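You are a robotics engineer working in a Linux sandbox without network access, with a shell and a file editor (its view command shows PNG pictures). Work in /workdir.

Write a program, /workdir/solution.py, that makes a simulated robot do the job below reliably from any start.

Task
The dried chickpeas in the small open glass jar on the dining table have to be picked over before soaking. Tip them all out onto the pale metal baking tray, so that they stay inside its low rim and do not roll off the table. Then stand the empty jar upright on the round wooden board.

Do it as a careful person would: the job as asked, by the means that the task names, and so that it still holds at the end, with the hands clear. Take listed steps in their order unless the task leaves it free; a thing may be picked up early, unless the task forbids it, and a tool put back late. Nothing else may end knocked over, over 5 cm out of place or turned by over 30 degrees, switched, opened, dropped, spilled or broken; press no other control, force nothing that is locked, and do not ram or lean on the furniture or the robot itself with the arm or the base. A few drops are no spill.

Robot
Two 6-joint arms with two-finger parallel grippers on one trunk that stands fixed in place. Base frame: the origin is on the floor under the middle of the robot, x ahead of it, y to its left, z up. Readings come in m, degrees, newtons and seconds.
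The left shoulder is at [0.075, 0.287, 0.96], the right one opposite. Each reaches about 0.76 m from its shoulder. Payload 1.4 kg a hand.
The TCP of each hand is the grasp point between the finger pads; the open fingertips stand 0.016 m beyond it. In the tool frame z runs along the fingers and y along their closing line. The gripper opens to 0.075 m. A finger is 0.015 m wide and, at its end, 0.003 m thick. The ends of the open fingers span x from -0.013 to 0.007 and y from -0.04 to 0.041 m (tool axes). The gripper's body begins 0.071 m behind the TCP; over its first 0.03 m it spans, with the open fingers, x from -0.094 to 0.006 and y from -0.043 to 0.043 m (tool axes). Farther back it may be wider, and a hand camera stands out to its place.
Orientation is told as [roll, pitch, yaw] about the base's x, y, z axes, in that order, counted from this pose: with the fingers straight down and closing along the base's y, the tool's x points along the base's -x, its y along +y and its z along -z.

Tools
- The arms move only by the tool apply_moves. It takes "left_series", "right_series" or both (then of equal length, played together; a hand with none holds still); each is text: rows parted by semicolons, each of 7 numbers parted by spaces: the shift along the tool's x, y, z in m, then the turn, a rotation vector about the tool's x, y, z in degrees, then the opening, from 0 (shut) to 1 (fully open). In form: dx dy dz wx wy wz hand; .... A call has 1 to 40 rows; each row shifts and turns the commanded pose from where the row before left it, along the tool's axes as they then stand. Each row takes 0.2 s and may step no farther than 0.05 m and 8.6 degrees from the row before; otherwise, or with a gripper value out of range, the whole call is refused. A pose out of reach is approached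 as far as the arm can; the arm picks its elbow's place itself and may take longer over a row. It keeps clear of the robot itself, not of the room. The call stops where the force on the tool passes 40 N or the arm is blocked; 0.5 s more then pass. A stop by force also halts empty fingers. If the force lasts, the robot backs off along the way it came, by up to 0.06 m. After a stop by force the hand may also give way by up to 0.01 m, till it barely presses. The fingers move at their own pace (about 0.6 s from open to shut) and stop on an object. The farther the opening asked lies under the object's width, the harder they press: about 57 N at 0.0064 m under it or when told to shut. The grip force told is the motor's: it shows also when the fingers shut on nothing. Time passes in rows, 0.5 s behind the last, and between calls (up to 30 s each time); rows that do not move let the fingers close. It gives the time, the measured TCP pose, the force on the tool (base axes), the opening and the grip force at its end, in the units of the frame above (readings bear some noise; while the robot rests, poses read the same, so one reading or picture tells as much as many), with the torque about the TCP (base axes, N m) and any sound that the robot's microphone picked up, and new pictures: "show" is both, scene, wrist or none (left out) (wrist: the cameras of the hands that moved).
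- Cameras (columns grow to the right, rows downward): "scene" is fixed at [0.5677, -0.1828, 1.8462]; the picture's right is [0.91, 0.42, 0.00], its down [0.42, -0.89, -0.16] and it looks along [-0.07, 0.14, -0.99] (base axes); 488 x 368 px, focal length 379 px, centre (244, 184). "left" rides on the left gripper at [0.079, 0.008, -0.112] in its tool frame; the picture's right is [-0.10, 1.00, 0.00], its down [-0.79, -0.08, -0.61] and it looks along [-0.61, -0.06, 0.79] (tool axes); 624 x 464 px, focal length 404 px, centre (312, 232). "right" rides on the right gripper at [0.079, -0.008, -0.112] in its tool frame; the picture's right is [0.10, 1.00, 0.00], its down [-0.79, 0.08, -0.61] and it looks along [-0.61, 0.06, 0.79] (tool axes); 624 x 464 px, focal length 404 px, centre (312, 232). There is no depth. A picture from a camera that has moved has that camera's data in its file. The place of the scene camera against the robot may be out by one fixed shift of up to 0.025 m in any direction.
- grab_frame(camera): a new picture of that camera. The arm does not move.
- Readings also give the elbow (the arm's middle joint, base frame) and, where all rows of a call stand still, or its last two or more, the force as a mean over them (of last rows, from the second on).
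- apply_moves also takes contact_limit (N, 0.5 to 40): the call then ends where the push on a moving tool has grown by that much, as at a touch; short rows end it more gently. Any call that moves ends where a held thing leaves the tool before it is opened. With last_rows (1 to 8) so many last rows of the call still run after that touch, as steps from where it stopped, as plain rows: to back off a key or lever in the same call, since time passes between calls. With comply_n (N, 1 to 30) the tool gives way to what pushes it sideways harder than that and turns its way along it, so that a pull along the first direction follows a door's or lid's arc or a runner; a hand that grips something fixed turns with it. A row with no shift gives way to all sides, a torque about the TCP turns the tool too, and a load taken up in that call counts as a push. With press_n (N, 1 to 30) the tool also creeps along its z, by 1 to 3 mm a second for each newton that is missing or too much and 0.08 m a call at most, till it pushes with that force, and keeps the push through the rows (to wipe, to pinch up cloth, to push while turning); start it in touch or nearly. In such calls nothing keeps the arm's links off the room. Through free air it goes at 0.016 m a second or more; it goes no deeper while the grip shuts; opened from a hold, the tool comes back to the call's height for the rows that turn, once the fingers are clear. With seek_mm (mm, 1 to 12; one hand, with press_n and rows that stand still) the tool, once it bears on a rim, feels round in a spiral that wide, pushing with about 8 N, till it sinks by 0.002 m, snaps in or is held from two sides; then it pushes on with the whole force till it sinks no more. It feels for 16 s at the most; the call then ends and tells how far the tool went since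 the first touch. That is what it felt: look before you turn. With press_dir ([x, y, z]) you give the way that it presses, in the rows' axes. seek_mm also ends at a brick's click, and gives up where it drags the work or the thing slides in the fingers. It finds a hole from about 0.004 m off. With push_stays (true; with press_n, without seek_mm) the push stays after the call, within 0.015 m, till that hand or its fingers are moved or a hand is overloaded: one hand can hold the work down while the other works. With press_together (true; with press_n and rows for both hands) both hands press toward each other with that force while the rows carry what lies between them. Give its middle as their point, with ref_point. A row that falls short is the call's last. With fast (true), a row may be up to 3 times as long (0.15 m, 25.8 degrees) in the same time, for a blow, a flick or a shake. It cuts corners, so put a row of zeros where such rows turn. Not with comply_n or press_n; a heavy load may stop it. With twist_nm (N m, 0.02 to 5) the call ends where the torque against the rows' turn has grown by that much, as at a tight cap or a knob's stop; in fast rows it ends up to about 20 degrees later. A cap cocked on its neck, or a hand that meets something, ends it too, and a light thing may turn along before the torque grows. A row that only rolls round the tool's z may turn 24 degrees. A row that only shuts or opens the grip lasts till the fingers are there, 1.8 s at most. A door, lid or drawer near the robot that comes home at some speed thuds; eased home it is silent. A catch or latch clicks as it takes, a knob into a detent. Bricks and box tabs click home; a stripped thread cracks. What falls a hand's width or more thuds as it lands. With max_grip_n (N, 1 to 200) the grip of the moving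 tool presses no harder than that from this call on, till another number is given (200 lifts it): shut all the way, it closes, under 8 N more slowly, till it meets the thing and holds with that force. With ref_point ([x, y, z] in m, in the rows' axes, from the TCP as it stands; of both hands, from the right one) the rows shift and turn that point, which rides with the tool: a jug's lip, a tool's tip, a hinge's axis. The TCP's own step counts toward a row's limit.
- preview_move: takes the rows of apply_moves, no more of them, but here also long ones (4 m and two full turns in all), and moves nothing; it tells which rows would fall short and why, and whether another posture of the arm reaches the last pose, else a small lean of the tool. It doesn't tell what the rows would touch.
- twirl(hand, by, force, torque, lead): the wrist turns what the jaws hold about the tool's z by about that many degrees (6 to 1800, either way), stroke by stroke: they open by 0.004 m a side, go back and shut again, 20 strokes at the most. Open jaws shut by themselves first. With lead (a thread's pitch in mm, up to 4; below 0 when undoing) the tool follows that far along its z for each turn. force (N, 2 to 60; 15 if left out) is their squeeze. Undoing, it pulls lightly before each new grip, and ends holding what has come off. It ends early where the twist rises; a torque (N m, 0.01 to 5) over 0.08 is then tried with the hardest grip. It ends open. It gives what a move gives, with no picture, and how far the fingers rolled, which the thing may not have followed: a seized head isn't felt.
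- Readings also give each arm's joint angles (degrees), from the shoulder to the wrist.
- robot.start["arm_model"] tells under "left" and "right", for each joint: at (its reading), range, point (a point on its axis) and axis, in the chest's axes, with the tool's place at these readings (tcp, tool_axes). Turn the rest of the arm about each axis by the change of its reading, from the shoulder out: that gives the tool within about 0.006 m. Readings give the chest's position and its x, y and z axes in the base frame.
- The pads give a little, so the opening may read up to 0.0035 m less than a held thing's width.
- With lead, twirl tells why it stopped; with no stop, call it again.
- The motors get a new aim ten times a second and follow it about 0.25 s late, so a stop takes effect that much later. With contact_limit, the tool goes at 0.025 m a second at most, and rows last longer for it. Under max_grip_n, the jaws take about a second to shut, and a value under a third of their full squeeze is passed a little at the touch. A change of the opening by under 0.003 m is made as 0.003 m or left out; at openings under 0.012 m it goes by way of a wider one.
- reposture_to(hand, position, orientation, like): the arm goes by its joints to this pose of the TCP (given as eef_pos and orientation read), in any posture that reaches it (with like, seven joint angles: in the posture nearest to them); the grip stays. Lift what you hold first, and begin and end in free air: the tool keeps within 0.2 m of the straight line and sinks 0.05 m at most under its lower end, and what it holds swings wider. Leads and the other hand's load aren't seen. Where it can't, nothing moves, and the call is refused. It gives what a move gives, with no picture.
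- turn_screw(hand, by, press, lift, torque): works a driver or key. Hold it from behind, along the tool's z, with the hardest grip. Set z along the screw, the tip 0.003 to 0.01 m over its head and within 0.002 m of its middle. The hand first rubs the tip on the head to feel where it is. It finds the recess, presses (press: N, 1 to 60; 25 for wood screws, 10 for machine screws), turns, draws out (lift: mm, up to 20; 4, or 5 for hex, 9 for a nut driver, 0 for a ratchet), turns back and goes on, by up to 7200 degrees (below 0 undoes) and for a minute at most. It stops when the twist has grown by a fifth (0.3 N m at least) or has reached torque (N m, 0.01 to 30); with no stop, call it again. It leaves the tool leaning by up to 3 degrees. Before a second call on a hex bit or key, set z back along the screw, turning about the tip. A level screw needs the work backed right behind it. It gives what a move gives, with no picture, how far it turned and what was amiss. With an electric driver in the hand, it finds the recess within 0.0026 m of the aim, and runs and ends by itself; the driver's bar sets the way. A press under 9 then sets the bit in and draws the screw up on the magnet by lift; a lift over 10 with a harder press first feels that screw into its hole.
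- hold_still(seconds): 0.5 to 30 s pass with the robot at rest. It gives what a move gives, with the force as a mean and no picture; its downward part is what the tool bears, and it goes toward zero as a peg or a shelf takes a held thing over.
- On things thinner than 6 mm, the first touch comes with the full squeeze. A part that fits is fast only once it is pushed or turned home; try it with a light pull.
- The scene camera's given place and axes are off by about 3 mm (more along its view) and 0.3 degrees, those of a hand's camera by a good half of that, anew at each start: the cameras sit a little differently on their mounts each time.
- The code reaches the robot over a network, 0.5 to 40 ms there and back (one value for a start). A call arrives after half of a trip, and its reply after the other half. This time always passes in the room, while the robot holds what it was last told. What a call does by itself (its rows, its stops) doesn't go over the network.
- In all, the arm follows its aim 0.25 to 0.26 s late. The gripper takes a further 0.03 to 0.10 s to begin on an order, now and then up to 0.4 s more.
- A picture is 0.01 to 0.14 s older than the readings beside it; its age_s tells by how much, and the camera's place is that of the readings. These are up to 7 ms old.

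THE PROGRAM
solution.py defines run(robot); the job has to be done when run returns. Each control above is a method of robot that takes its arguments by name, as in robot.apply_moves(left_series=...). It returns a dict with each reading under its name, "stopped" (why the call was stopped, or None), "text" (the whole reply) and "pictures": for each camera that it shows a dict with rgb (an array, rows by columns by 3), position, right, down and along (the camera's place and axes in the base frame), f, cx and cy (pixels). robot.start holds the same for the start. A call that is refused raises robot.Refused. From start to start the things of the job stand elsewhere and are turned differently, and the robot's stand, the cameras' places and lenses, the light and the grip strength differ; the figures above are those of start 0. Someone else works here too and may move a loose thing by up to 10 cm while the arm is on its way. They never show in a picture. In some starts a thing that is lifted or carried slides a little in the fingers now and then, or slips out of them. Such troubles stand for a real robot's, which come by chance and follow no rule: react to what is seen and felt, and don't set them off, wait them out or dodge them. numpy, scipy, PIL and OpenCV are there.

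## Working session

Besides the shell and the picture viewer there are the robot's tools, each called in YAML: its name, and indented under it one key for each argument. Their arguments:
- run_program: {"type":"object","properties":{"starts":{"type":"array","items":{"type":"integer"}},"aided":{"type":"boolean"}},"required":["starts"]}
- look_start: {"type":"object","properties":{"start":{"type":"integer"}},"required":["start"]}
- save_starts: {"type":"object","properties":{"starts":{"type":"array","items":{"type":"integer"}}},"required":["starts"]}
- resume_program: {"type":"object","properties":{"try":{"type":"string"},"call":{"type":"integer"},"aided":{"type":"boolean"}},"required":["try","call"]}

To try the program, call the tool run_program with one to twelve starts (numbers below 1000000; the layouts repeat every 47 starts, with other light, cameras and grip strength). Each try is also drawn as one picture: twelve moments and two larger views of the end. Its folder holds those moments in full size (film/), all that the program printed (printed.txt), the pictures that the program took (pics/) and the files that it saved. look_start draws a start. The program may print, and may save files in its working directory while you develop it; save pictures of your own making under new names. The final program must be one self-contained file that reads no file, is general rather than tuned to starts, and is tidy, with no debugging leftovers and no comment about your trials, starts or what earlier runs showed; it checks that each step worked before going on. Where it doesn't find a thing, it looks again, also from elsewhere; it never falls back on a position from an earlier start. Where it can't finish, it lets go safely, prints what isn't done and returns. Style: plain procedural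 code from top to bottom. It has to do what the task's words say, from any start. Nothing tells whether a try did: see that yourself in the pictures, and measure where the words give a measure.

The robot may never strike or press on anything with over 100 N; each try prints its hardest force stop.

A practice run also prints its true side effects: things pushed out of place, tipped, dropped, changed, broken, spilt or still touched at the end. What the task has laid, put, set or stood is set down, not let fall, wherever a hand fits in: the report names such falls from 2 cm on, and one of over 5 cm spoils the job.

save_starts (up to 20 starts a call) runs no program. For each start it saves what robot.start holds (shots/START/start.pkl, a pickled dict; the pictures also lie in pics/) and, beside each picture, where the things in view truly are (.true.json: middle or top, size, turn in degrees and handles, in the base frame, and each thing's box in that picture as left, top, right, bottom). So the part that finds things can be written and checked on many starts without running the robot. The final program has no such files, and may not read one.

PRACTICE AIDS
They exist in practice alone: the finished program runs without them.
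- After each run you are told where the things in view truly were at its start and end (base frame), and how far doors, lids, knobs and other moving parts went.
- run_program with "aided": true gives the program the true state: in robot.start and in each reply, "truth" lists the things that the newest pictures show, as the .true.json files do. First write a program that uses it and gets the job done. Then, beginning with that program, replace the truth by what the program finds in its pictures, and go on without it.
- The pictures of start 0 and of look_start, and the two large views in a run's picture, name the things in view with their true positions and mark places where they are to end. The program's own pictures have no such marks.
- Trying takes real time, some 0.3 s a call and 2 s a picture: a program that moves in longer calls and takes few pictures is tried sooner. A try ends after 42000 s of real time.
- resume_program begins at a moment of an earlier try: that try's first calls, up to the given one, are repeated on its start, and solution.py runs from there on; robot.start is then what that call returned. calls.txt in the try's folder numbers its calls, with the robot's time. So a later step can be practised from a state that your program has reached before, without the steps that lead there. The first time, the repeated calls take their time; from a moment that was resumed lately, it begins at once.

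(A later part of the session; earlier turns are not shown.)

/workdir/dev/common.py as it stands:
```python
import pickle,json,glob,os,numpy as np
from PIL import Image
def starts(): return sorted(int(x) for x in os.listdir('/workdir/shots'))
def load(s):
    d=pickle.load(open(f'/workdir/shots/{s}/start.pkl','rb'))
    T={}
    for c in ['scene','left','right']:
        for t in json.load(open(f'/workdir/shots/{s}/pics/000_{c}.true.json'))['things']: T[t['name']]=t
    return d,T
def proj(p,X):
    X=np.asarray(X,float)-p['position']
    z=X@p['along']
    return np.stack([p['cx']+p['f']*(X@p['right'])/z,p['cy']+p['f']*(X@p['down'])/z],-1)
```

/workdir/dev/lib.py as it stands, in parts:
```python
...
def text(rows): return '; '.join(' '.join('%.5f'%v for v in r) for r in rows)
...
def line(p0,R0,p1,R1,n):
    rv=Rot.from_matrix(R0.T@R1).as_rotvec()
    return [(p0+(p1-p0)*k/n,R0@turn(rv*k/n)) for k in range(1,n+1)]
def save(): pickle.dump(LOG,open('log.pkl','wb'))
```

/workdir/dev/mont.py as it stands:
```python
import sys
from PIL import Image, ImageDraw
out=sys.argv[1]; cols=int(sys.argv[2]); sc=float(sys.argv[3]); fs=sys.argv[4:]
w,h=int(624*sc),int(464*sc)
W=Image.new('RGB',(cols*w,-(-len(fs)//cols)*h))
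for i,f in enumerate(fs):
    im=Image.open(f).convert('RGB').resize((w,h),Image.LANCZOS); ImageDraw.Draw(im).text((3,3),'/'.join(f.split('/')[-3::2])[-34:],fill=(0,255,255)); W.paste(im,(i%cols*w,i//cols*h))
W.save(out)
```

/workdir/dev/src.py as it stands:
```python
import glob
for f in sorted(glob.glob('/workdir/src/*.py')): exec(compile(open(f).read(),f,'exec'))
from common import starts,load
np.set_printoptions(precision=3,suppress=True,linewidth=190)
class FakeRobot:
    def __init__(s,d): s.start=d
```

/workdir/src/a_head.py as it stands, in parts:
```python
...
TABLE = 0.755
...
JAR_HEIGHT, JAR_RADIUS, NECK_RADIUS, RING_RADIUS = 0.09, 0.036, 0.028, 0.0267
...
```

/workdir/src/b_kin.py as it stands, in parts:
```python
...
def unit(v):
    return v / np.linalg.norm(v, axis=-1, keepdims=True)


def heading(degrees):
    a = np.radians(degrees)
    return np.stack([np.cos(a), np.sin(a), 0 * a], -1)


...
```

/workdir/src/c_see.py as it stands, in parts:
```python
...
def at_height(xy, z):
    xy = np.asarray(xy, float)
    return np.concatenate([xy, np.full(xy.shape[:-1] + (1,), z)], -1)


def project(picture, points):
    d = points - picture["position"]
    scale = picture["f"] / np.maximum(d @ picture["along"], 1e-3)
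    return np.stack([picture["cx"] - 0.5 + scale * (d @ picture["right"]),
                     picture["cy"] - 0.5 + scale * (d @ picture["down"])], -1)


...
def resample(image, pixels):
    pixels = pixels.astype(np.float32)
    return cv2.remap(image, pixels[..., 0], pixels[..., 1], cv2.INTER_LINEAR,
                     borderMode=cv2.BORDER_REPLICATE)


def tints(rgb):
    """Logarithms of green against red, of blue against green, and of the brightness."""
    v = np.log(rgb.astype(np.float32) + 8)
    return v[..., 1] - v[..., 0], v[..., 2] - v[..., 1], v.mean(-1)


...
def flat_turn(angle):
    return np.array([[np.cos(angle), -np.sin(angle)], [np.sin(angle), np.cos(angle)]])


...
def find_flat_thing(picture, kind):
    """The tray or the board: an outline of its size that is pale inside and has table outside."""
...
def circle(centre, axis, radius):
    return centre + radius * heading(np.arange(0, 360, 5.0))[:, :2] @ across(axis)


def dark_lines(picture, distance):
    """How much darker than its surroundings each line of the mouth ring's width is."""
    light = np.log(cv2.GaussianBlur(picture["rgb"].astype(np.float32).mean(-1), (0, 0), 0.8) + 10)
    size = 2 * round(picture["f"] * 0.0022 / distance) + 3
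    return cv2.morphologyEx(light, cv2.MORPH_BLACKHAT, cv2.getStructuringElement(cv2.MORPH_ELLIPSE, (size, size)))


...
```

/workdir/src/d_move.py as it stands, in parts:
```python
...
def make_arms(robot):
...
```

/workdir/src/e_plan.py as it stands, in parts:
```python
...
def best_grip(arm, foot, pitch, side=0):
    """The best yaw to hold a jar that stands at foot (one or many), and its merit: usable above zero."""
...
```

```bash
cd /workdir && for s in 0 1 3 4 5 10 13 18 20 28 41 44; do echo "== $s"; python3 - $s <<'EOF'
import re,sys
out=[];t=0;w=''
for l in open('/workdir/runs/007_start%s/printed.txt'%sys.argv[1]):
    m=re.search(r' t ([\d.]+) (\w+) .* w ([\d.]+) gf (\d+)',l)
    if m:
        t=m[1]; 
        if w and abs(float(m[3])-float(w))>.0004: out.append('t%s w%s'%(t,m[3][2:]))
        w=m[3]
    m=re.search(r'HELD mouth \[(.*?)\] pitch (\d+) tilt (\d+) true-read \[(.*)\]',l)
    if m:
        x=[float(v) for v in m[1].split()]; e=[int(float(v)) for v in m[4].split()]
        out.append('(%.0f,%.0f p%s T%s e%d,%d,%d)'%(x[0],x[2],m[2],m[3],*e))
    if 'Trouble' in l: out.append('!'+l[9:40].strip())
print(' '.join(out[:60]))
EOF
done; head -42 runs/007_start0/printed.txt | cut -c1-150
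```

```text
== 0
!the jar has been moved !the jar is not where it was exp t51.5 w0553 (0,-7 p156 T8 e-7,-7,-9) t56.9 w0000 !the right arm was stopped: stop
== 1
t15.5 w0536 (-5,1 p155 T4 e-6,-1,-5) (-4,0 p156 T39 e-6,2,2) (-4,-0 p155 T99 e-7,1,5) (-5,1 p151 T117 e-10,1,7) (-5,1 p151 T124 e-12,2,6) (-5,0 p152 T134 e-11,2,6) (-5,0 p152 T141 e-11,1,7) (-4,-0 p152 T150 e-12,2,8) (-5,-1 p143 T11 e-5,0,-4) t56.0 w0749 t72.1 w0551 (-1,0 p81 T1 e1,-2,-2) (-1,-1 p81 T1 e1,-1,-1) t87.7 w0749
== 3
t16.2 w0543 (-1,-5 p151 T2 e-6,5,-4) (-1,-4 p152 T40 e-2,3,0) (-1,-4 p151 T99 e-4,1,1) (-1,-4 p149 T120 e-6,3,2) (0,-5 p151 T130 e-3,1,2) (-0,-4 p150 T137 e-5,0,3) (-0,-4 p150 T145 e-5,0,5) (-0,-4 p150 T153 e-5,1,6) (-1,-5 p150 T2 e-4,4,-3) t57.9 w0749 t76.9 w0551 (1,-2 p81 T4 e7,17,-6) (1,-2 p81 T5 e-1,7,-4) t90.9 w0749
== 4
t15.6 w0530 (-2,-2 p156 T5 e-4,5,-7) t20.5 w0000 !the right arm was stopped: stop
== 5
t14.6 w0547 (-4,-4 p156 T2 e7,-3,-6) (-5,-6 p156 T40 e4,2,-10) t21.9 w0540 (-4,-8 p149 T94 e0,0,-12) (-5,-8 p148 T114 e3,1,-16) (-6,-8 p147 T121 e2,4,-17) (-5,-8 p147 T129 e6,1,-18) (-5,-8 p148 T138 e7,1,-18) (-5,-8 p148 T145 e9,2,-18) t48.4 w0529 (-6,-8 p145 T9 e7,-4,-6) t55.5 w0749 !the jar has been moved t82.2 w0544 (2,-1 p80 T1 e1,11,-5) (4,-2 p80 T1 e-2,2,-4) t95.7 w0749
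== 10
t15.0 w0551 t17.5 w0000 !the right arm was stopped: stop
== 13
t16.0 w0542 (-2,-2 p157 T7 e-5,4,0) (-3,-1 p157 T40 e-5,1,5) (-4,-0 p156 T98 e-6,2,8) (-3,0 p155 T121 e-9,3,7) (-4,0 p155 T128 e-10,2,7) (-3,-0 p155 T136 e-10,1,8) (-3,-1 p156 T145 e-11,1,7) (-3,-0 p156 T152 e-12,0,7) (-3,-2 p157 T7 e-4,3,1) t60.6 w0749 t76.1 w0000 t77.8 w0749 !the fingers missed the jar's ne !the jar is not where it was exp !the jar is not to be seen !the jar is not to be seen !the jar is not to be seen !the jar is not to be seen !the jar is not to be seen
== 18
t15.2 w0552 (-3,5 p71 T4 e-3,-3,1) (-1,4 p72 T2 e-1,-4,0) t30.7 w0750 t46.3 w0549 (3,-1 p156 T5 e-5,6,1) (4,-1 p157 T40 e-3,7,0) t54.0 w0544 t56.7 w0537 (3,-1 p151 T94 e-1,6,0) (3,-1 p150 T117 e-2,7,-2) (2,-1 p150 T125 e-2,7,-3) (2,-2 p151 T133 e-2,8,-2) (3,-2 p151 T140 e-1,8,-1) (3,-2 p151 T147 e-1,9,1) t75.7 w0529 (4,-1 p148 T5 e-1,4,0) t87.3 w0749 t110.1 w0000 t111.6 w0750 !the fingers missed the jar's ne !the jar is not where it was exp !the jar is not to be seen !the jar is not to be seen !the jar is not to be seen !the jar is not to be seen
== 20
t11.9 w0534 (2,1 p89 T2 e2,-10,-3) (2,-0 p89 T2 e1,4,-3) t27.1 w0749 t42.1 w0542 (4,-6 p155 T6 e7,-12,-2) (3,-5 p155 T38 e3,1,-12) (1,-3 p154 T99 e6,8,-14) (1,-3 p154 T119 e10,8,-14) (1,-3 p152 T124 e10,7,-14) (1,-2 p151 T132 e10,4,-13) (1,-2 p152 T142 e13,2,-12) (1,-2 p152 T149 e14,2,-8) (4,-6 p156 T10 e7,-11,-2) t88.1 w0749 t102.8 w0550 (3,-1 p81 T2 e-1,4,-4) (2,1 p81 T4 e-3,-7,-3) t117.5 w0749
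== 28
t15.4 w0543 (1,-4 p154 T3 e-8,-5,-6) (2,-5 p157 T41 e-4,1,-3) (0,-3 p154 T100 e-6,2,7) (0,-3 p154 T122 e-7,0,10) (0,-3 p154 T130 e-8,0,11) (0,-4 p154 T137 e-9,-2,12) (1,-3 p154 T145 e-10,0,12) (1,-4 p155 T154 e-11,1,13) (2,-5 p155 T6 e-6,-3,-6) t54.1 w0751 !the jar has been moved !a pose is out of the left arm's t101.6 w0540 (1,-9 p46 T3 e-5,6,-12) (1,-9 p46 T3 e-2,1,-9) t114.3 w0751
== 41
t15.2 w0546 (3,-6 p155 T6 e-6,9,-4) (1,-3 p153 T38 e-3,9,6) (-0,-4 p153 T97 e-2,5,9) (-1,-3 p151 T117 e-8,3,13) (-1,-2 p151 T125 e-10,3,14) (-0,-3 p151 T134 e-10,4,16) (1,-4 p153 T143 e-11,5,16) (0,-3 p152 T151 e-14,4,17) (1,-5 p154 T9 e-5,8,-1) t58.5 w0750 t76.4 w0529 (0,-4 p50 T4 e-5,15,-17) (0,-4 p50 T6 e-11,3,-16) t87.8 w0750
== 44
t11.2 w0552 (0,1 p88 T4 e2,-2,-2) (-0,2 p90 T2 e-1,-3,0) t25.2 w0750 t41.3 w0573 t42.7 w0542 (-1,-3 p154 T4 e1,-3,0) (0,-3 p156 T39 e-2,-1,-1) (-2,-2 p153 T97 e-3,3,-2) (-2,-1 p153 T120 e-3,3,-2) (-2,-2 p153 T128 e-3,4,-2) (-2,-2 p153 T137 e-2,4,-1) (-2,-2 p153 T144 e-1,3,-1) (-1,-2 p154 T152 e0,5,2) t72.7 w0536 (0,-4 p155 T7 e2,-5,0) t85.7 w0747 t101.1 w0552 t102.4 w0130 !the right arm was stopped: stop
[1]  t 2.1 right x8 at [ 0.2571 -0.336   1.1095] w 0.0750 gf 0 F [3.0, 2.4, 4.1]
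[2]  t 4.9 left x11 at [0.2568 0.3339 1.1103] w 0.0750 gf 0 F [-0.1, -2.7, 0.5]
[3] grab_frame scene TRUE jar [0.523, -0.089, 0.8]
    tray [ 0.7351 -0.1346] yaw 45 score 1.00
    board [0.5039 0.2102] yaw 0 score 1.00
    guesses [array([ 0.516, -0.07 ])]
[4]  t 9.8 right x21 at [ 0.5191 -0.0727  0.9314] w 0.0750 gf 0 F [-5.2, -9.5, 0.6]
[5] grab_frame right TRUE jar [0.523, -0.089, 0.8]
   ring [ 0.5297 -0.089   0.8529] axis [0.08 0.13 0.99] sup 0.93
[6]  t 11.7 right x5 at [ 0.5314 -0.0884  0.886 ] w 0.0750 gf 0 F [-3.3, -4.4, 2.0]
[7] grab_frame right TRUE jar [0.523, -0.089, 0.8]
   ring [ 0.5323 -0.0834  0.8502] axis [0.1  0.13 0.99] sup 0.97
[8]  t 13.4 right x4 at [ 0.5377 -0.0848  0.8641] w 0.0750 gf 0 F [-0.4, -0.8, 4.3]
[9] grab_frame right TRUE jar [0.526, -0.087, 0.803]
   ring [ 0.5425 -0.0763  0.8508] axis [0.17 0.18 0.97] sup 0.89
[10]  t 14.4 right x2 at [ 0.5481 -0.0784  0.8616] w 0.0750 gf 0 F [-4.1, -7.1, 5.3]
[11] grab_frame right TRUE jar [0.533, -0.083, 0.806]
   ring [ 0.5543 -0.0686  0.8527] axis [0.3  0.26 0.92] sup 0.83
[12]  t 15.5 right x2 at [ 0.559  -0.0696  0.8585] w 0.0750 gf 0 F [-0.8, -2.8, 4.5]
[13] grab_frame right TRUE jar [0.539, -0.078, 0.808]
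   ring [ 0.5659 -0.0585  0.8535] axis [0.41 0.34 0.85] sup 0.89
Trouble: the jar has been moved
[14]  t 17.4 right x6 at [ 0.5553 -0.0734  0.9249] w 0.0750 gf 0 F [3.7, 5.0, -2.1]
[15]  t 25.2 right x36 at [ 0.2595 -0.3367  1.1093] w 0.0750 gf 0 F [0.9, -2.0, 1.7]
[16] grab_frame scene TRUE jar [0.521, -0.089, 0.8]
    tray [ 0.7352 -0.1345] yaw 45 score 1.00
    board [0.504  0.2101] yaw 0 score 1.00
[17]  t 30.9 right x25 at [ 0.5699 -0.0609  0.9364] w 0.0750 gf 0 F [5.3, 5.4, -0.9]
[18] grab_frame right TRUE jar [0.521, -0.089, 0.8]
   ring None
Trouble: the jar is not where it was expected
[19]  t 32.0 right x1 at [ 0.5688 -0.0623  0.9405] w 0.0750 gf 0 F [-3.1, -5.1, -1.6]
[20]  t 38.5 right x30 at [ 0.2605 -0.3355  1.1104] w 0.0750 gf 0 F [0.6, 0.5, 2.1]
[21] grab_frame scene TRUE jar [0.521, -0.089, 0.8]
    tray [ 0.7352 -0.1345] yaw 45 score 1.00
    board [0.504  0.2099] yaw 0 score 1.00
    guesses [array([ 0.512, -0.066])]
[22]  t 43.6 right x21 at [ 0.515  -0.0691  0.9326] w 0.0750 gf 0 F [-2.7, -6.5, 0.7]
[23] grab_frame right TRUE jar [0.521, -0.089, 0.8]
   ring [ 0.5284 -0.089   0.8534] axis [0.08 0.14 0.99] sup 0.89
[24]  t 45.5 right x5 at [ 0.53   -0.0879  0.8855] w 0.0750 gf 0 F [-2.9, -4.0, 1.6]
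[25] grab_frame right TRUE jar [0.521, -0.089, 0.8]
```

```bash
cd /workdir && cat > dev/ends.py <<'EOF'
# plan views of the tray and board from the last scene picture of each run
from src import *
import sys,glob,json,re,os
from PIL import Image,ImageDraw
def pic(f):
    p=json.load(open(f[:-4]+'.json')); p={k:np.array(v) if isinstance(v,list) else v for k,v in p.items()}; p['rgb']=np.array(Image.open(f).convert('RGB')); return p
if __name__=='__main__':
    runs=sys.argv[2:]; cols=4; W=Image.new('RGB',(cols*390,-(-len(runs)//cols)*300))
    for i,r in enumerate(runs):
        p=pic(sorted(glob.glob(r+'/pics/*_scene.png'))[-1]); t=find_flat_thing(p,'tray')
        g=np.stack(np.meshgrid(np.arange(-195,195),np.arange(-150,150)),-1)*.0014*[1,-1]
        im=Image.fromarray(cv2.remap(p['rgb'],*np.moveaxis(project(p,at_height(g@flat_turn(t['yaw']).T+t['at'],TABLE+.006)).astype(np.float32),-1,0),cv2.INTER_CUBIC)); d=ImageDraw.Draw(im)
        f=r+'/trace.txt' if os.path.exists(r+'/trace.txt') else r+'/printed.txt'
        for m in re.findall(r'spot \[(.*?)\].*True',open(f).read()):
            x,y=(np.array(m.split(),float)-t['at'])@flat_turn(t['yaw'])/.0014*[1,-1]+[195,150]; d.line((x-8,y,x+8,y),fill='blue'); d.line((x,y-8,x,y+8),fill='blue')
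        d.text((3,3),r.split('/')[-1],fill=(0,0,255)); W.paste(im,(i%cols*390,i//cols*300))
    W.save(sys.argv[1])
EOF
cd dev && python3 ends.py /tmp/e.png ../runs/007_start{1,3,5,13,18,20,28,41,44} ../runs/006_start{0,2}; cd ..; python3 dev/mont.py /tmp/m.png 4 0.6 $(ls runs/007_start13/pics/*_left.png | sed -n '2p;3p;5p') $(ls runs/007_start13/pics/*_scene.png | tail -1) $(ls runs/007_start18/pics/*_left.png | tail -7 | sed -n '1p;2p;7p') $(ls runs/007_start18/pics/*_scene.png | tail -1)
```

```text
(no output)
```

View /tmp/e.png

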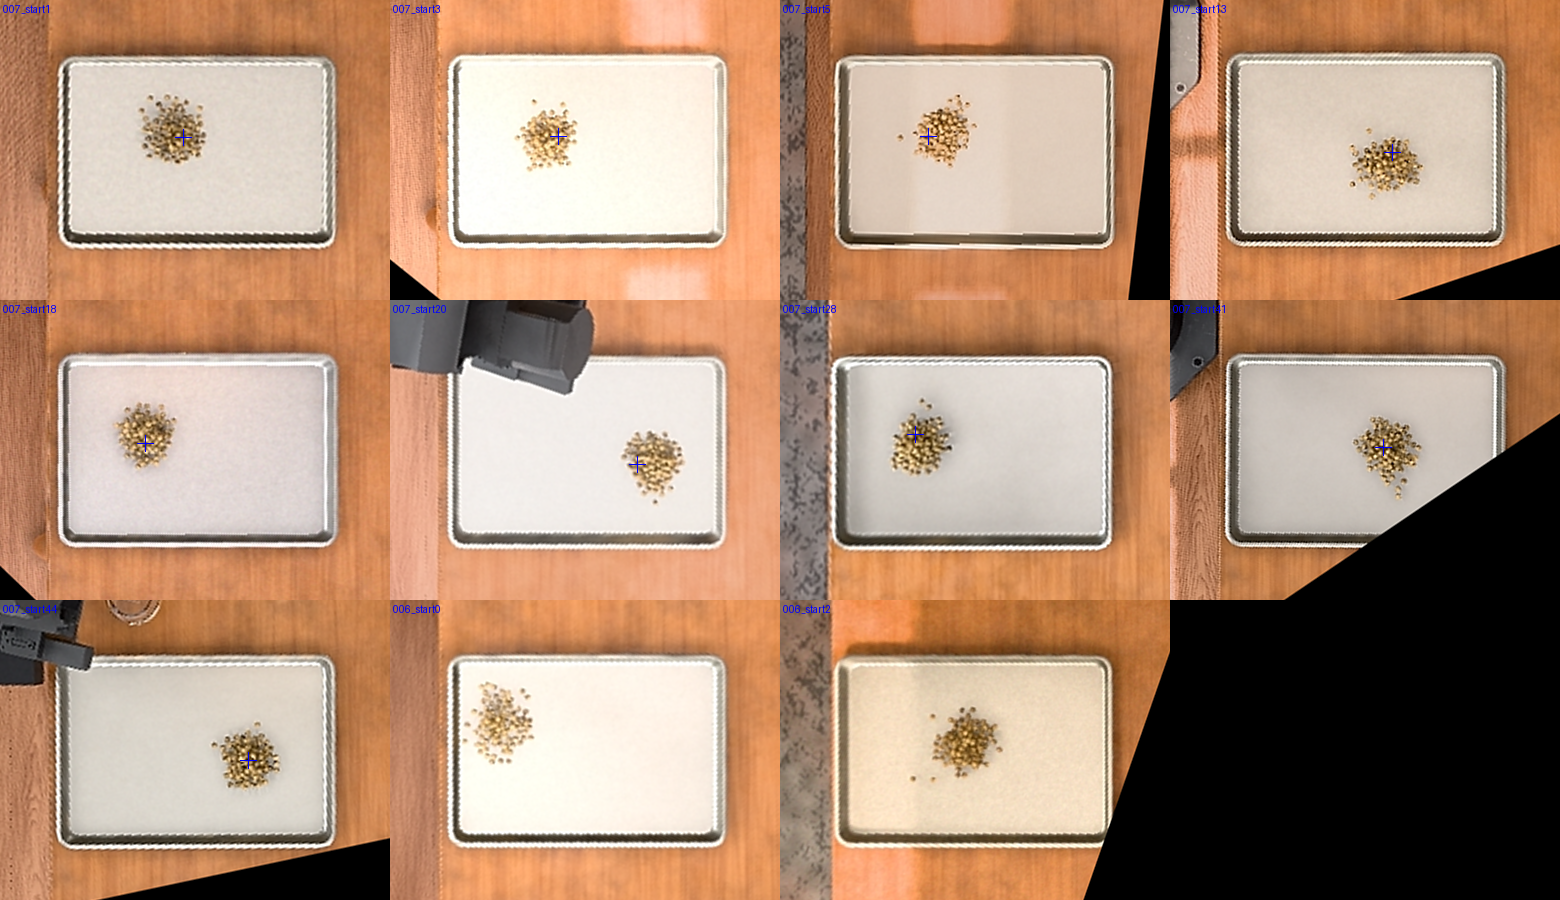

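View /tmp/m.png

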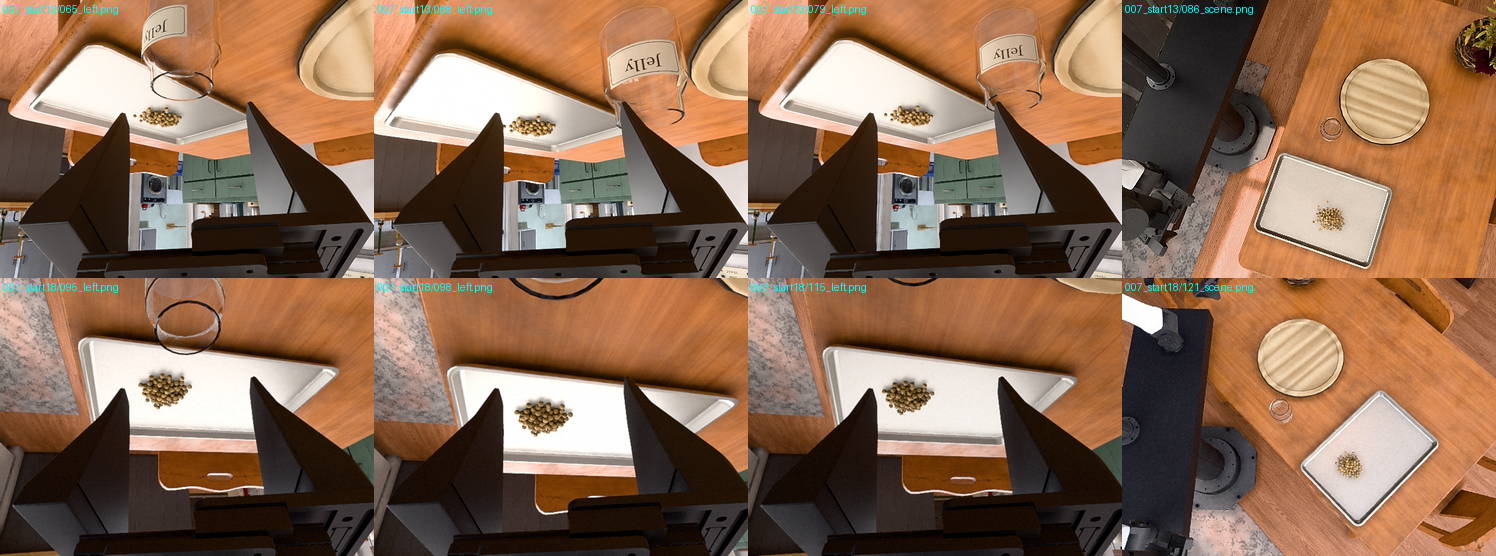

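```bash
cd /workdir/dev && cat > scenes.py <<'EOF'
from src import *
from ends import pic
import glob,re,os,pickle
def scene_cases(runs):
    for r in runs:
        L=pickle.load(open(r+'/log.pkl','rb')); files=sorted(glob.glob(r+'/pics/*_scene.png'))[1:]
        grabs=[x for x in L if x[0]=='grab_frame' and x[1]['camera']=='scene']; last=None
        for f,(n,kw,rep) in zip(files,grabs):
            t=rep.get('truth'); t=t.get('things',t) if isinstance(t,dict) else t
            T={x['name']:x for x in t or []}
            if 'jelly jar' not in T or min(rep['left_eef_pos'][2],rep['right_eef_pos'][2])<1.05: continue
            c=np.array(T['jelly jar']['centre'])
            if last is not None and np.abs(c-last).max()<.002: continue
            last=c; yield f,pic(f),T
EOF
cat > t_scene_ring.py <<'EOF'
from scenes import *
import time
def ring_guesses(picture, world, near, reach=0.2):
    dark = np.clip(dark_lines(picture, 1.0), 0, 0.2)
    steps = np.arange(-reach - 0.04, reach + 0.04, 0.002)
    grid = near + np.stack(np.meshgrid(steps, steps), -1)
    top = resample(dark, project(picture, at_height(grid, TABLE + JAR_HEIGHT)))
    n=17; y,x=np.mgrid[-n:n+1,-n:n+1]*.002; rad=np.hypot(x,y); ang=np.arctan2(y,x)
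    sect=[]
    for a in np.arange(8)*np.pi/4:
        w=(np.cos(ang-a)>np.cos(np.pi/8))
        on=w*(np.abs(rad-RING_RADIUS)<.0016); off=w*((np.abs(rad-RING_RADIUS+.007)<.002)|(np.abs(rad-RING_RADIUS-.006)<.0015))
        sect.append(cv2.filter2D(top,-1,(on/on.sum()-.7*off/off.sum()).astype(np.float32)))
    score=np.sort(sect,0)[:6].mean(0)
    score[np.linalg.norm(grid-near,axis=-1)>reach]=-1
    out=[]
    for _ in range(3):
        c=np.unravel_index(score.argmax(),score.shape); out.append((score[c],grid[c])); score[np.linalg.norm(grid-grid[c],axis=-1)<.06]=-1
    return out
for f,p,T in scene_cases(sorted(glob.glob('../runs/00[67]_*'))):
    world={k:find_flat_thing(p,k) for k in('tray','board')}
    c=np.array(T['jelly jar']['centre']); bias=world['tray']['at']-T['baking tray']['centre'][:2]
    G=ring_guesses(p,world,c[:2]+[.05,-.03])
    print(f[8:],c[2],' '.join('%.3f(%.0f)'%(s,1000*np.linalg.norm(g-bias-c[:2])) for s,g in G))
EOF
python3 t_scene_ring.py; python3 - <<'EOF'
from src import *
d,T=load(7); arms=make_arms(FakeRobot(d)); a=arms['right']
for pitch in (40,50,60,70,80,90,105,152,143):
    r=np.arange(.15,.75,.01); m=best_grip(a,at_height(a['base']+r[:,None]*heading(20)[:2],TABLE),pitch)[1]
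    print(pitch,r[m>0][[0,-1]],r[m>3][[0,-1]])
EOF
```

```text
40 [0.21 0.67] [0.24 0.66]
50 [0.2  0.62] [0.23 0.62]
60 [0.2  0.58] [0.22 0.58]
70 [0.19 0.54] [0.22 0.53]
80 [0.16 0.49] [0.17 0.49]
90 [0.15 0.47] [0.16 0.45]
105 [0.15 0.46] [0.16 0.44]
152 [0.18 0.59] [0.19 0.59]
143 [0.18 0.58] [0.19 0.58]Traceback (most recent call last):
  File "/workdir/dev/t_scene_ring.py", line 20, in <module>
    for f,p,T in scene_cases(sorted(glob.glob('../runs/00[67]_*'))):
                 ~~~~~~~~~~~^^^^^^^^^^^^^^^^^^^^^^^^^^^^^^^^^^^^^^^
  File "/workdir/dev/scenes.py", line 11, in scene_cases
    if 'jelly jar' not in T or min(rep['left_eef_pos'][2],rep['right_eef_pos'][2])<1.05: continue
                                   ~~~^^^^^^^^^^^^^^^^
KeyError: 'left_eef_pos'
```

```bash
cd /workdir/dev && python3 - <<'EOF'
s=open('scenes.py').read()
s=s.replace("""        grabs=[x for x in L if x[0]=='grab_frame' and x[1]['camera']=='scene']; last=None
""","""        grabs=[]; last=None; cur={}
        for x in L:
            cur={**cur,**x[2]}
            if x[0]=='grab_frame' and x[1]['camera']=='scene': grabs.append((x[0],x[1],cur))
""")
open('scenes.py','w').write(s)
import pickle
L=pickle.load(open('../runs/007_start4/log.pkl','rb')); print(L[2][2].keys()); print(L[-1][2]['text'][:1500])
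EOF
python3 t_scene_ring.py
```

```text
dict_keys(['stopped', 'text', 'taken', 'truth', 'pictures'])
clock: 20.5
left_eef_pos: [0.2572, 0.3348, 1.1101]
left_orientation: [0.3, -34.6, 10.2]
left_ft_force: [-0.2, 0.0, 0.2]
left_torque: [0.04, 0.02, 0.0]
left_gripper_width: 0.075
left_gripper_force: 0.1
left_joint angles: [-9.6, -29.1, 0.0, 98.6, 75.9, 90.6, 0.5]
left_elbow: [-0.047, 0.2821, 1.1909]
right_eef_pos: [0.5206, -0.1076, 0.9202]
right_orientation: [16.1, 46.3, -66.1]
right_ft_force: [0.5, -0.2, 0.3]
right_torque: [0.0, -0.01, 0.02]
right_gripper_width: 0.0
right_gripper_force: 30.3
right_joint angles: [4.8, 52.0, 0.0, 63.2, 61.8, 41.7, 79.2]
right_elbow: [0.2871, -0.2809, 1.123]
right joints allow a turn about the tool's z of: [30.0, -200.0]
chest position: [-0.0001, 0.0001, 0.96]
chest axes: [[1.0, 0.0, 0.0], [0.0, 1.0, 0.0], [0.0, 0.0, 1.0]]
stopped in row 7 (right hand): the held thing left the tool; the commanded pose is now the measured one
006_start0/pics/003_scene.png 0.8 0.032(15) 0.023(140) 0.021(248)
006_start0/pics/059_scene.png 0.8 0.081(3) 0.048(169) 0.022(132)
006_start0/pics/098_scene.png 0.816 0.146(4) 0.025(141) 0.025(154)
006_start2/pics/004_scene.png 0.8 0.092(1) 0.029(120) 0.028(123)
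006_start2/pics/059_scene.png 0.8 0.089(3) 0.033(230) 0.029(165)
006_start2/pics/090_scene.png 0.816 0.132(5) 0.026(98) 0.024(112)
007_start0/pics/003_scene.png 0.8 0.032(15) 0.023(140) 0.021(248)
007_start0/pics/019_scene.png 0.8 0.038(13) 0.024(140) 0.021(249)
007_start1/pics/003_scene.png 0.8 0.040(11) 0.030(123) 0.029(163)
007_start1/pics/060_scene.png 0.8 0.074(3) 0.034(260) 0.034(116)
007_start1/pics/091_scene.png 0.816 0.139(4) 0.033(127) 0.031(126)
007_start10/pics/004_scene.png 0.8 0.051(18) 0.045(114) 0.024(131)
007_start13/pics/003_scene.png 0.8 0.073(3) 0.033(174) 0.029(113)
007_start13/pics/063_scene.png 0.8 0.102(4) 0.042(145) 0.033(120)
007_start13/pics/077_scene.png 0.8 0.122(2) 0.023(68) 0.021(132)
007_start18/pics/005_scene.png 0.8 0.071(2) 0.026(98) 0.016(174)
007_start18/pics/036_scene.png 0.8 0.074(2) 0.027(186) 0.024(97)
007_start18/pics/093_scene.png 0.8 0.095(2) 0.048(206) 0.024(92)
007_start18/pics/113_scene.png 0.8 0.099(2) 0.035(266) 0.029(94)
007_start20/pics/003_scene.png 0.8 0.037(161) 0.035(168) 0.031(2)
007_start20/pics/032_scene.png 0.8 0.036(43) 0.035(76) 0.031(180)
007_start20/pics/091_scene.png 0.8 0.044(53) 0.032(57) 0.030(241)
007_start20/pics/121_scene.png 0.816 0.114(3) 0.036(161) 0.031(132)
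007_start28/pics/003_scene.png 0.8 0.096(2) 0.038(170) 0.035(180)
007_start28/pics/058_scene.png 0.8 0.118(2) 0.044(154) 0.039(182)
007_start28/pics/066_scene.png 0.8 0.114(3) 0.039(148) 0.036(175)
007_start28/pics/113_scene.png 0.816 0.153(8) 0.029(89) 0.022(85)
007_start3/pics/005_scene.png 0.8 0.087(4) 0.035(152) 0.032(119)
007_start3/pics/064_scene.png 0.8 0.119(2) 0.037(140) 0.035(103)
007_start3/pics/102_scene.png 0.816 0.124(8) 0.026(135) 0.024(143)
007_start4/pics/004_scene.png 0.8 0.103(3) 0.029(210) 0.028(137)
007_start41/pics/004_scene.png 0.8 0.092(1) 0.035(153) 0.029(138)
007_start41/pics/063_scene.png 0.8 0.103(1) 0.039(184) 0.035(156)
007_start41/pics/090_scene.png 0.816 0.169(3) 0.027(128) 0.023(124)
007_start44/pics/003_scene.png 0.8 0.040(19) 0.038(174) 0.031(147)
007_start44/pics/032_scene.png 0.8 0.056(11) 0.038(115) 0.031(125)
007_start44/pics/092_scene.png 0.8 0.064(1) 0.044(124) 0.031(118)
007_start5/pics/003_scene.png 0.8 0.125(1) 0.037(255) 0.037(248)
007_start5/pics/057_scene.png 0.8 0.149(2) 0.031(250) 0.030(210)
007_start5/pics/065_scene.png 0.8 0.128(1) 0.038(188) 0.038(192)
007_start5/pics/094_scene.png 0.816 0.155(2) 0.025(131) 0.024(139)
```

```bash
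cd /workdir/dev && cat > mouths.py <<'EOF'
from scenes import *
from PIL import Image,ImageDraw
def held_cases(r):
    """(file, picture, ring, tilt) for each in-hand look of the pour grip"""
    f=r+'/trace.txt' if os.path.exists(r+'/trace.txt') else r+'/printed.txt'
    lines=open(f).read().split('\n'); files=sorted(glob.glob(r+'/pics/*_right.png'))[1:]; k=-1
    for i,l in enumerate(lines):
        if 'grab_frame right' in l:
            k+=1
            m=re.search(r'ring \[(.*?)\] axis \[(.*?)\]',lines[i+1]); h=re.search(r'HELD.*pitch (\d+) tilt (\d+)',lines[i+2] if i+2<len(lines) else '')
            if m and h and int(h[1])>120: yield files[k],pic(files[k]),{'centre':np.array(m[1].split(),float),'axis':unit(np.array(m[2].split(),float))},int(h[2])
if __name__=='__main__':
    runs=sys.argv[2:]; W=Image.new('RGB',(8*190,len(runs)*170))
    for j,r in enumerate(runs):
        C=list(held_cases(r)); C=C[:1]+C[-7:]
        for i,(f,p,ring,T) in enumerate(C):
            x,y=project(p,ring['centre']); im=Image.fromarray(p['rgb']).crop((x-114,y-90,x+114,y+114)).resize((190,170)); ImageDraw.Draw(im).text((2,2),'%s T%d'%(r[-4:],T),fill=(0,255,255)); W.paste(im,(i*190,j*170))
    W.save(sys.argv[1])
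EOF
sed -i '1a import sys' mouths.py; python3 mouths.py /tmp/m.png ../runs/007_start{1,3,5,13,18,20,28,41,44}
```

```text
(no output)
```

View /tmp/m.png

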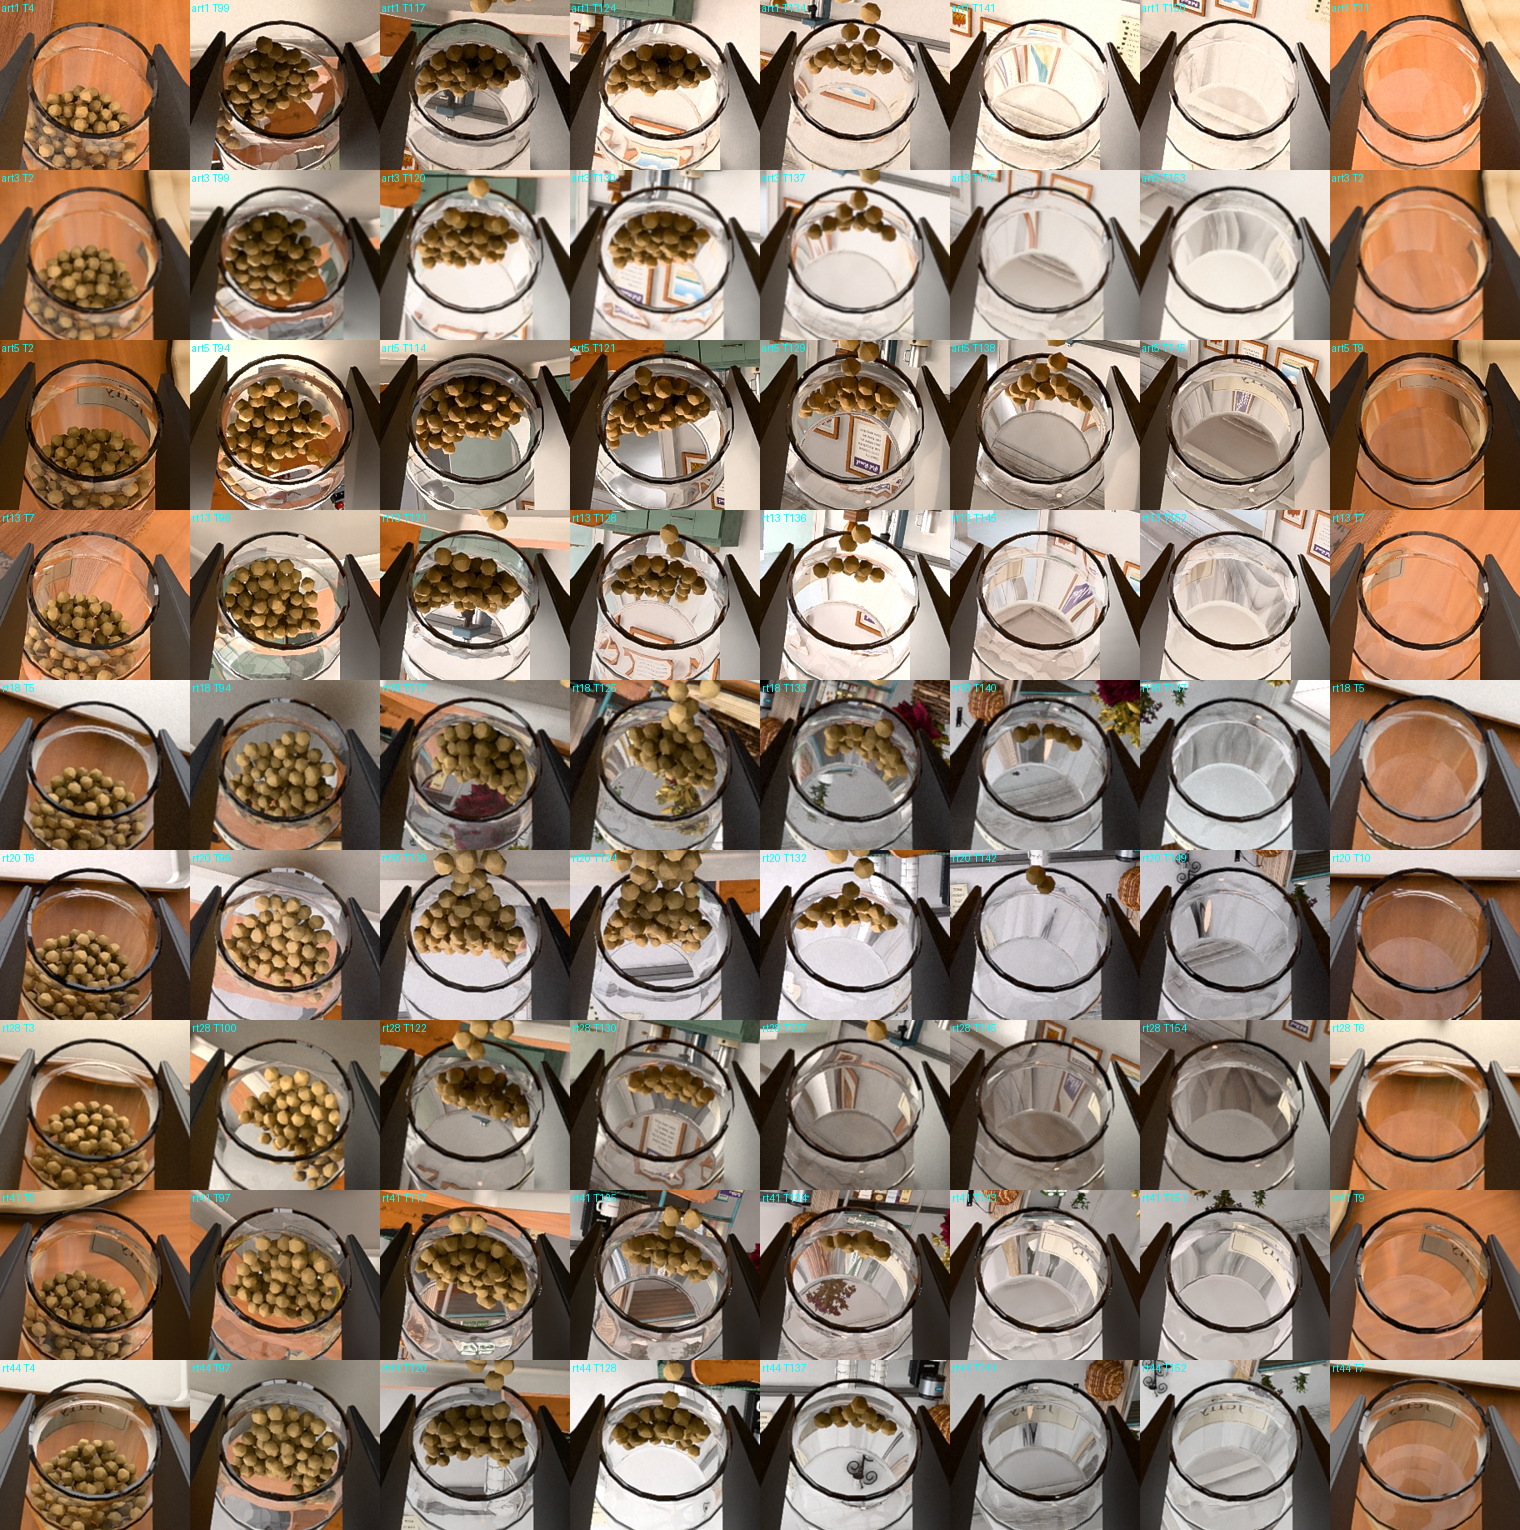

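```bash
cd /workdir/dev && cat > t_peas.py <<'EOF'
from mouths import *
def peas_left(picture, ring):
    green, blue, light = tints(cv2.GaussianBlur(picture["rgb"], (0, 0), 1.5))
    inside = np.zeros(light.shape, np.uint8)
    cv2.fillConvexPoly(inside, np.rint(project(picture, circle(ring["centre"], ring["axis"], RING_RADIUS))).astype(np.int32), 1)
    pale = (inside > 0) & (light > np.median(light[inside > 0]))
    bg=np.percentile(blue[inside>0],75), np.percentile(green[inside>0],75)
    out=[]
    for thr in (.25,.35,.45):
        pea = (inside > 0) & (blue < bg[0]-thr) & (green > blue) & (light > np.log(20))
        out.append(int(cv2.erode(pea.astype(np.uint8), cv2.getStructuringElement(cv2.MORPH_ELLIPSE, (11, 11))).sum()))
    return out,np.round(bg[0],2)
for r in sorted(glob.glob('../runs/007_*')):
    print(r[-8:],' | '.join('T%d %s %.2f'%(T,*peas_left(p,ring)) for f,p,ring,T in held_cases(r) if T>126))
EOF
python3 t_peas.py
```

```text
7_start0 
7_start1 T134 [1193, 714, 237] -0.07 | T141 [0, 0, 0] -0.06 | T150 [0, 0, 0] -0.07
_start10 
_start13 T128 [2155, 1777, 1258] -0.04 | T136 [486, 339, 199] -0.03 | T145 [0, 0, 0] -0.03 | T152 [0, 0, 0] -0.04
_start18 T133 [2368, 2074, 1202] -0.01 | T140 [307, 224, 158] 0.00 | T147 [0, 0, 0] 0.00
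_start20 T132 [1754, 1497, 715] 0.02 | T142 [184, 153, 125] 0.02 | T149 [0, 0, 0] 0.02
_start28 T130 [1729, 1407, 1048] -0.06 | T137 [0, 0, 0] -0.06 | T145 [0, 0, 0] -0.06 | T154 [0, 0, 0] -0.06
7_start3 T130 [3942, 3299, 1780] -0.04 | T137 [625, 429, 220] -0.03 | T145 [0, 0, 0] -0.03 | T153 [0, 0, 0] -0.05
7_start4 
_start41 T134 [740, 596, 424] -0.04 | T143 [0, 0, 0] -0.03 | T151 [0, 0, 0] -0.03
_start44 T128 [2593, 2291, 1590] -0.01 | T137 [892, 754, 528] -0.01 | T144 [0, 0, 0] -0.01 | T152 [0, 0, 0] -0.01
7_start5 T129 [2587, 1921, 917] -0.07 | T138 [1546, 923, 484] -0.07 | T145 [0, 0, 0] -0.08
```

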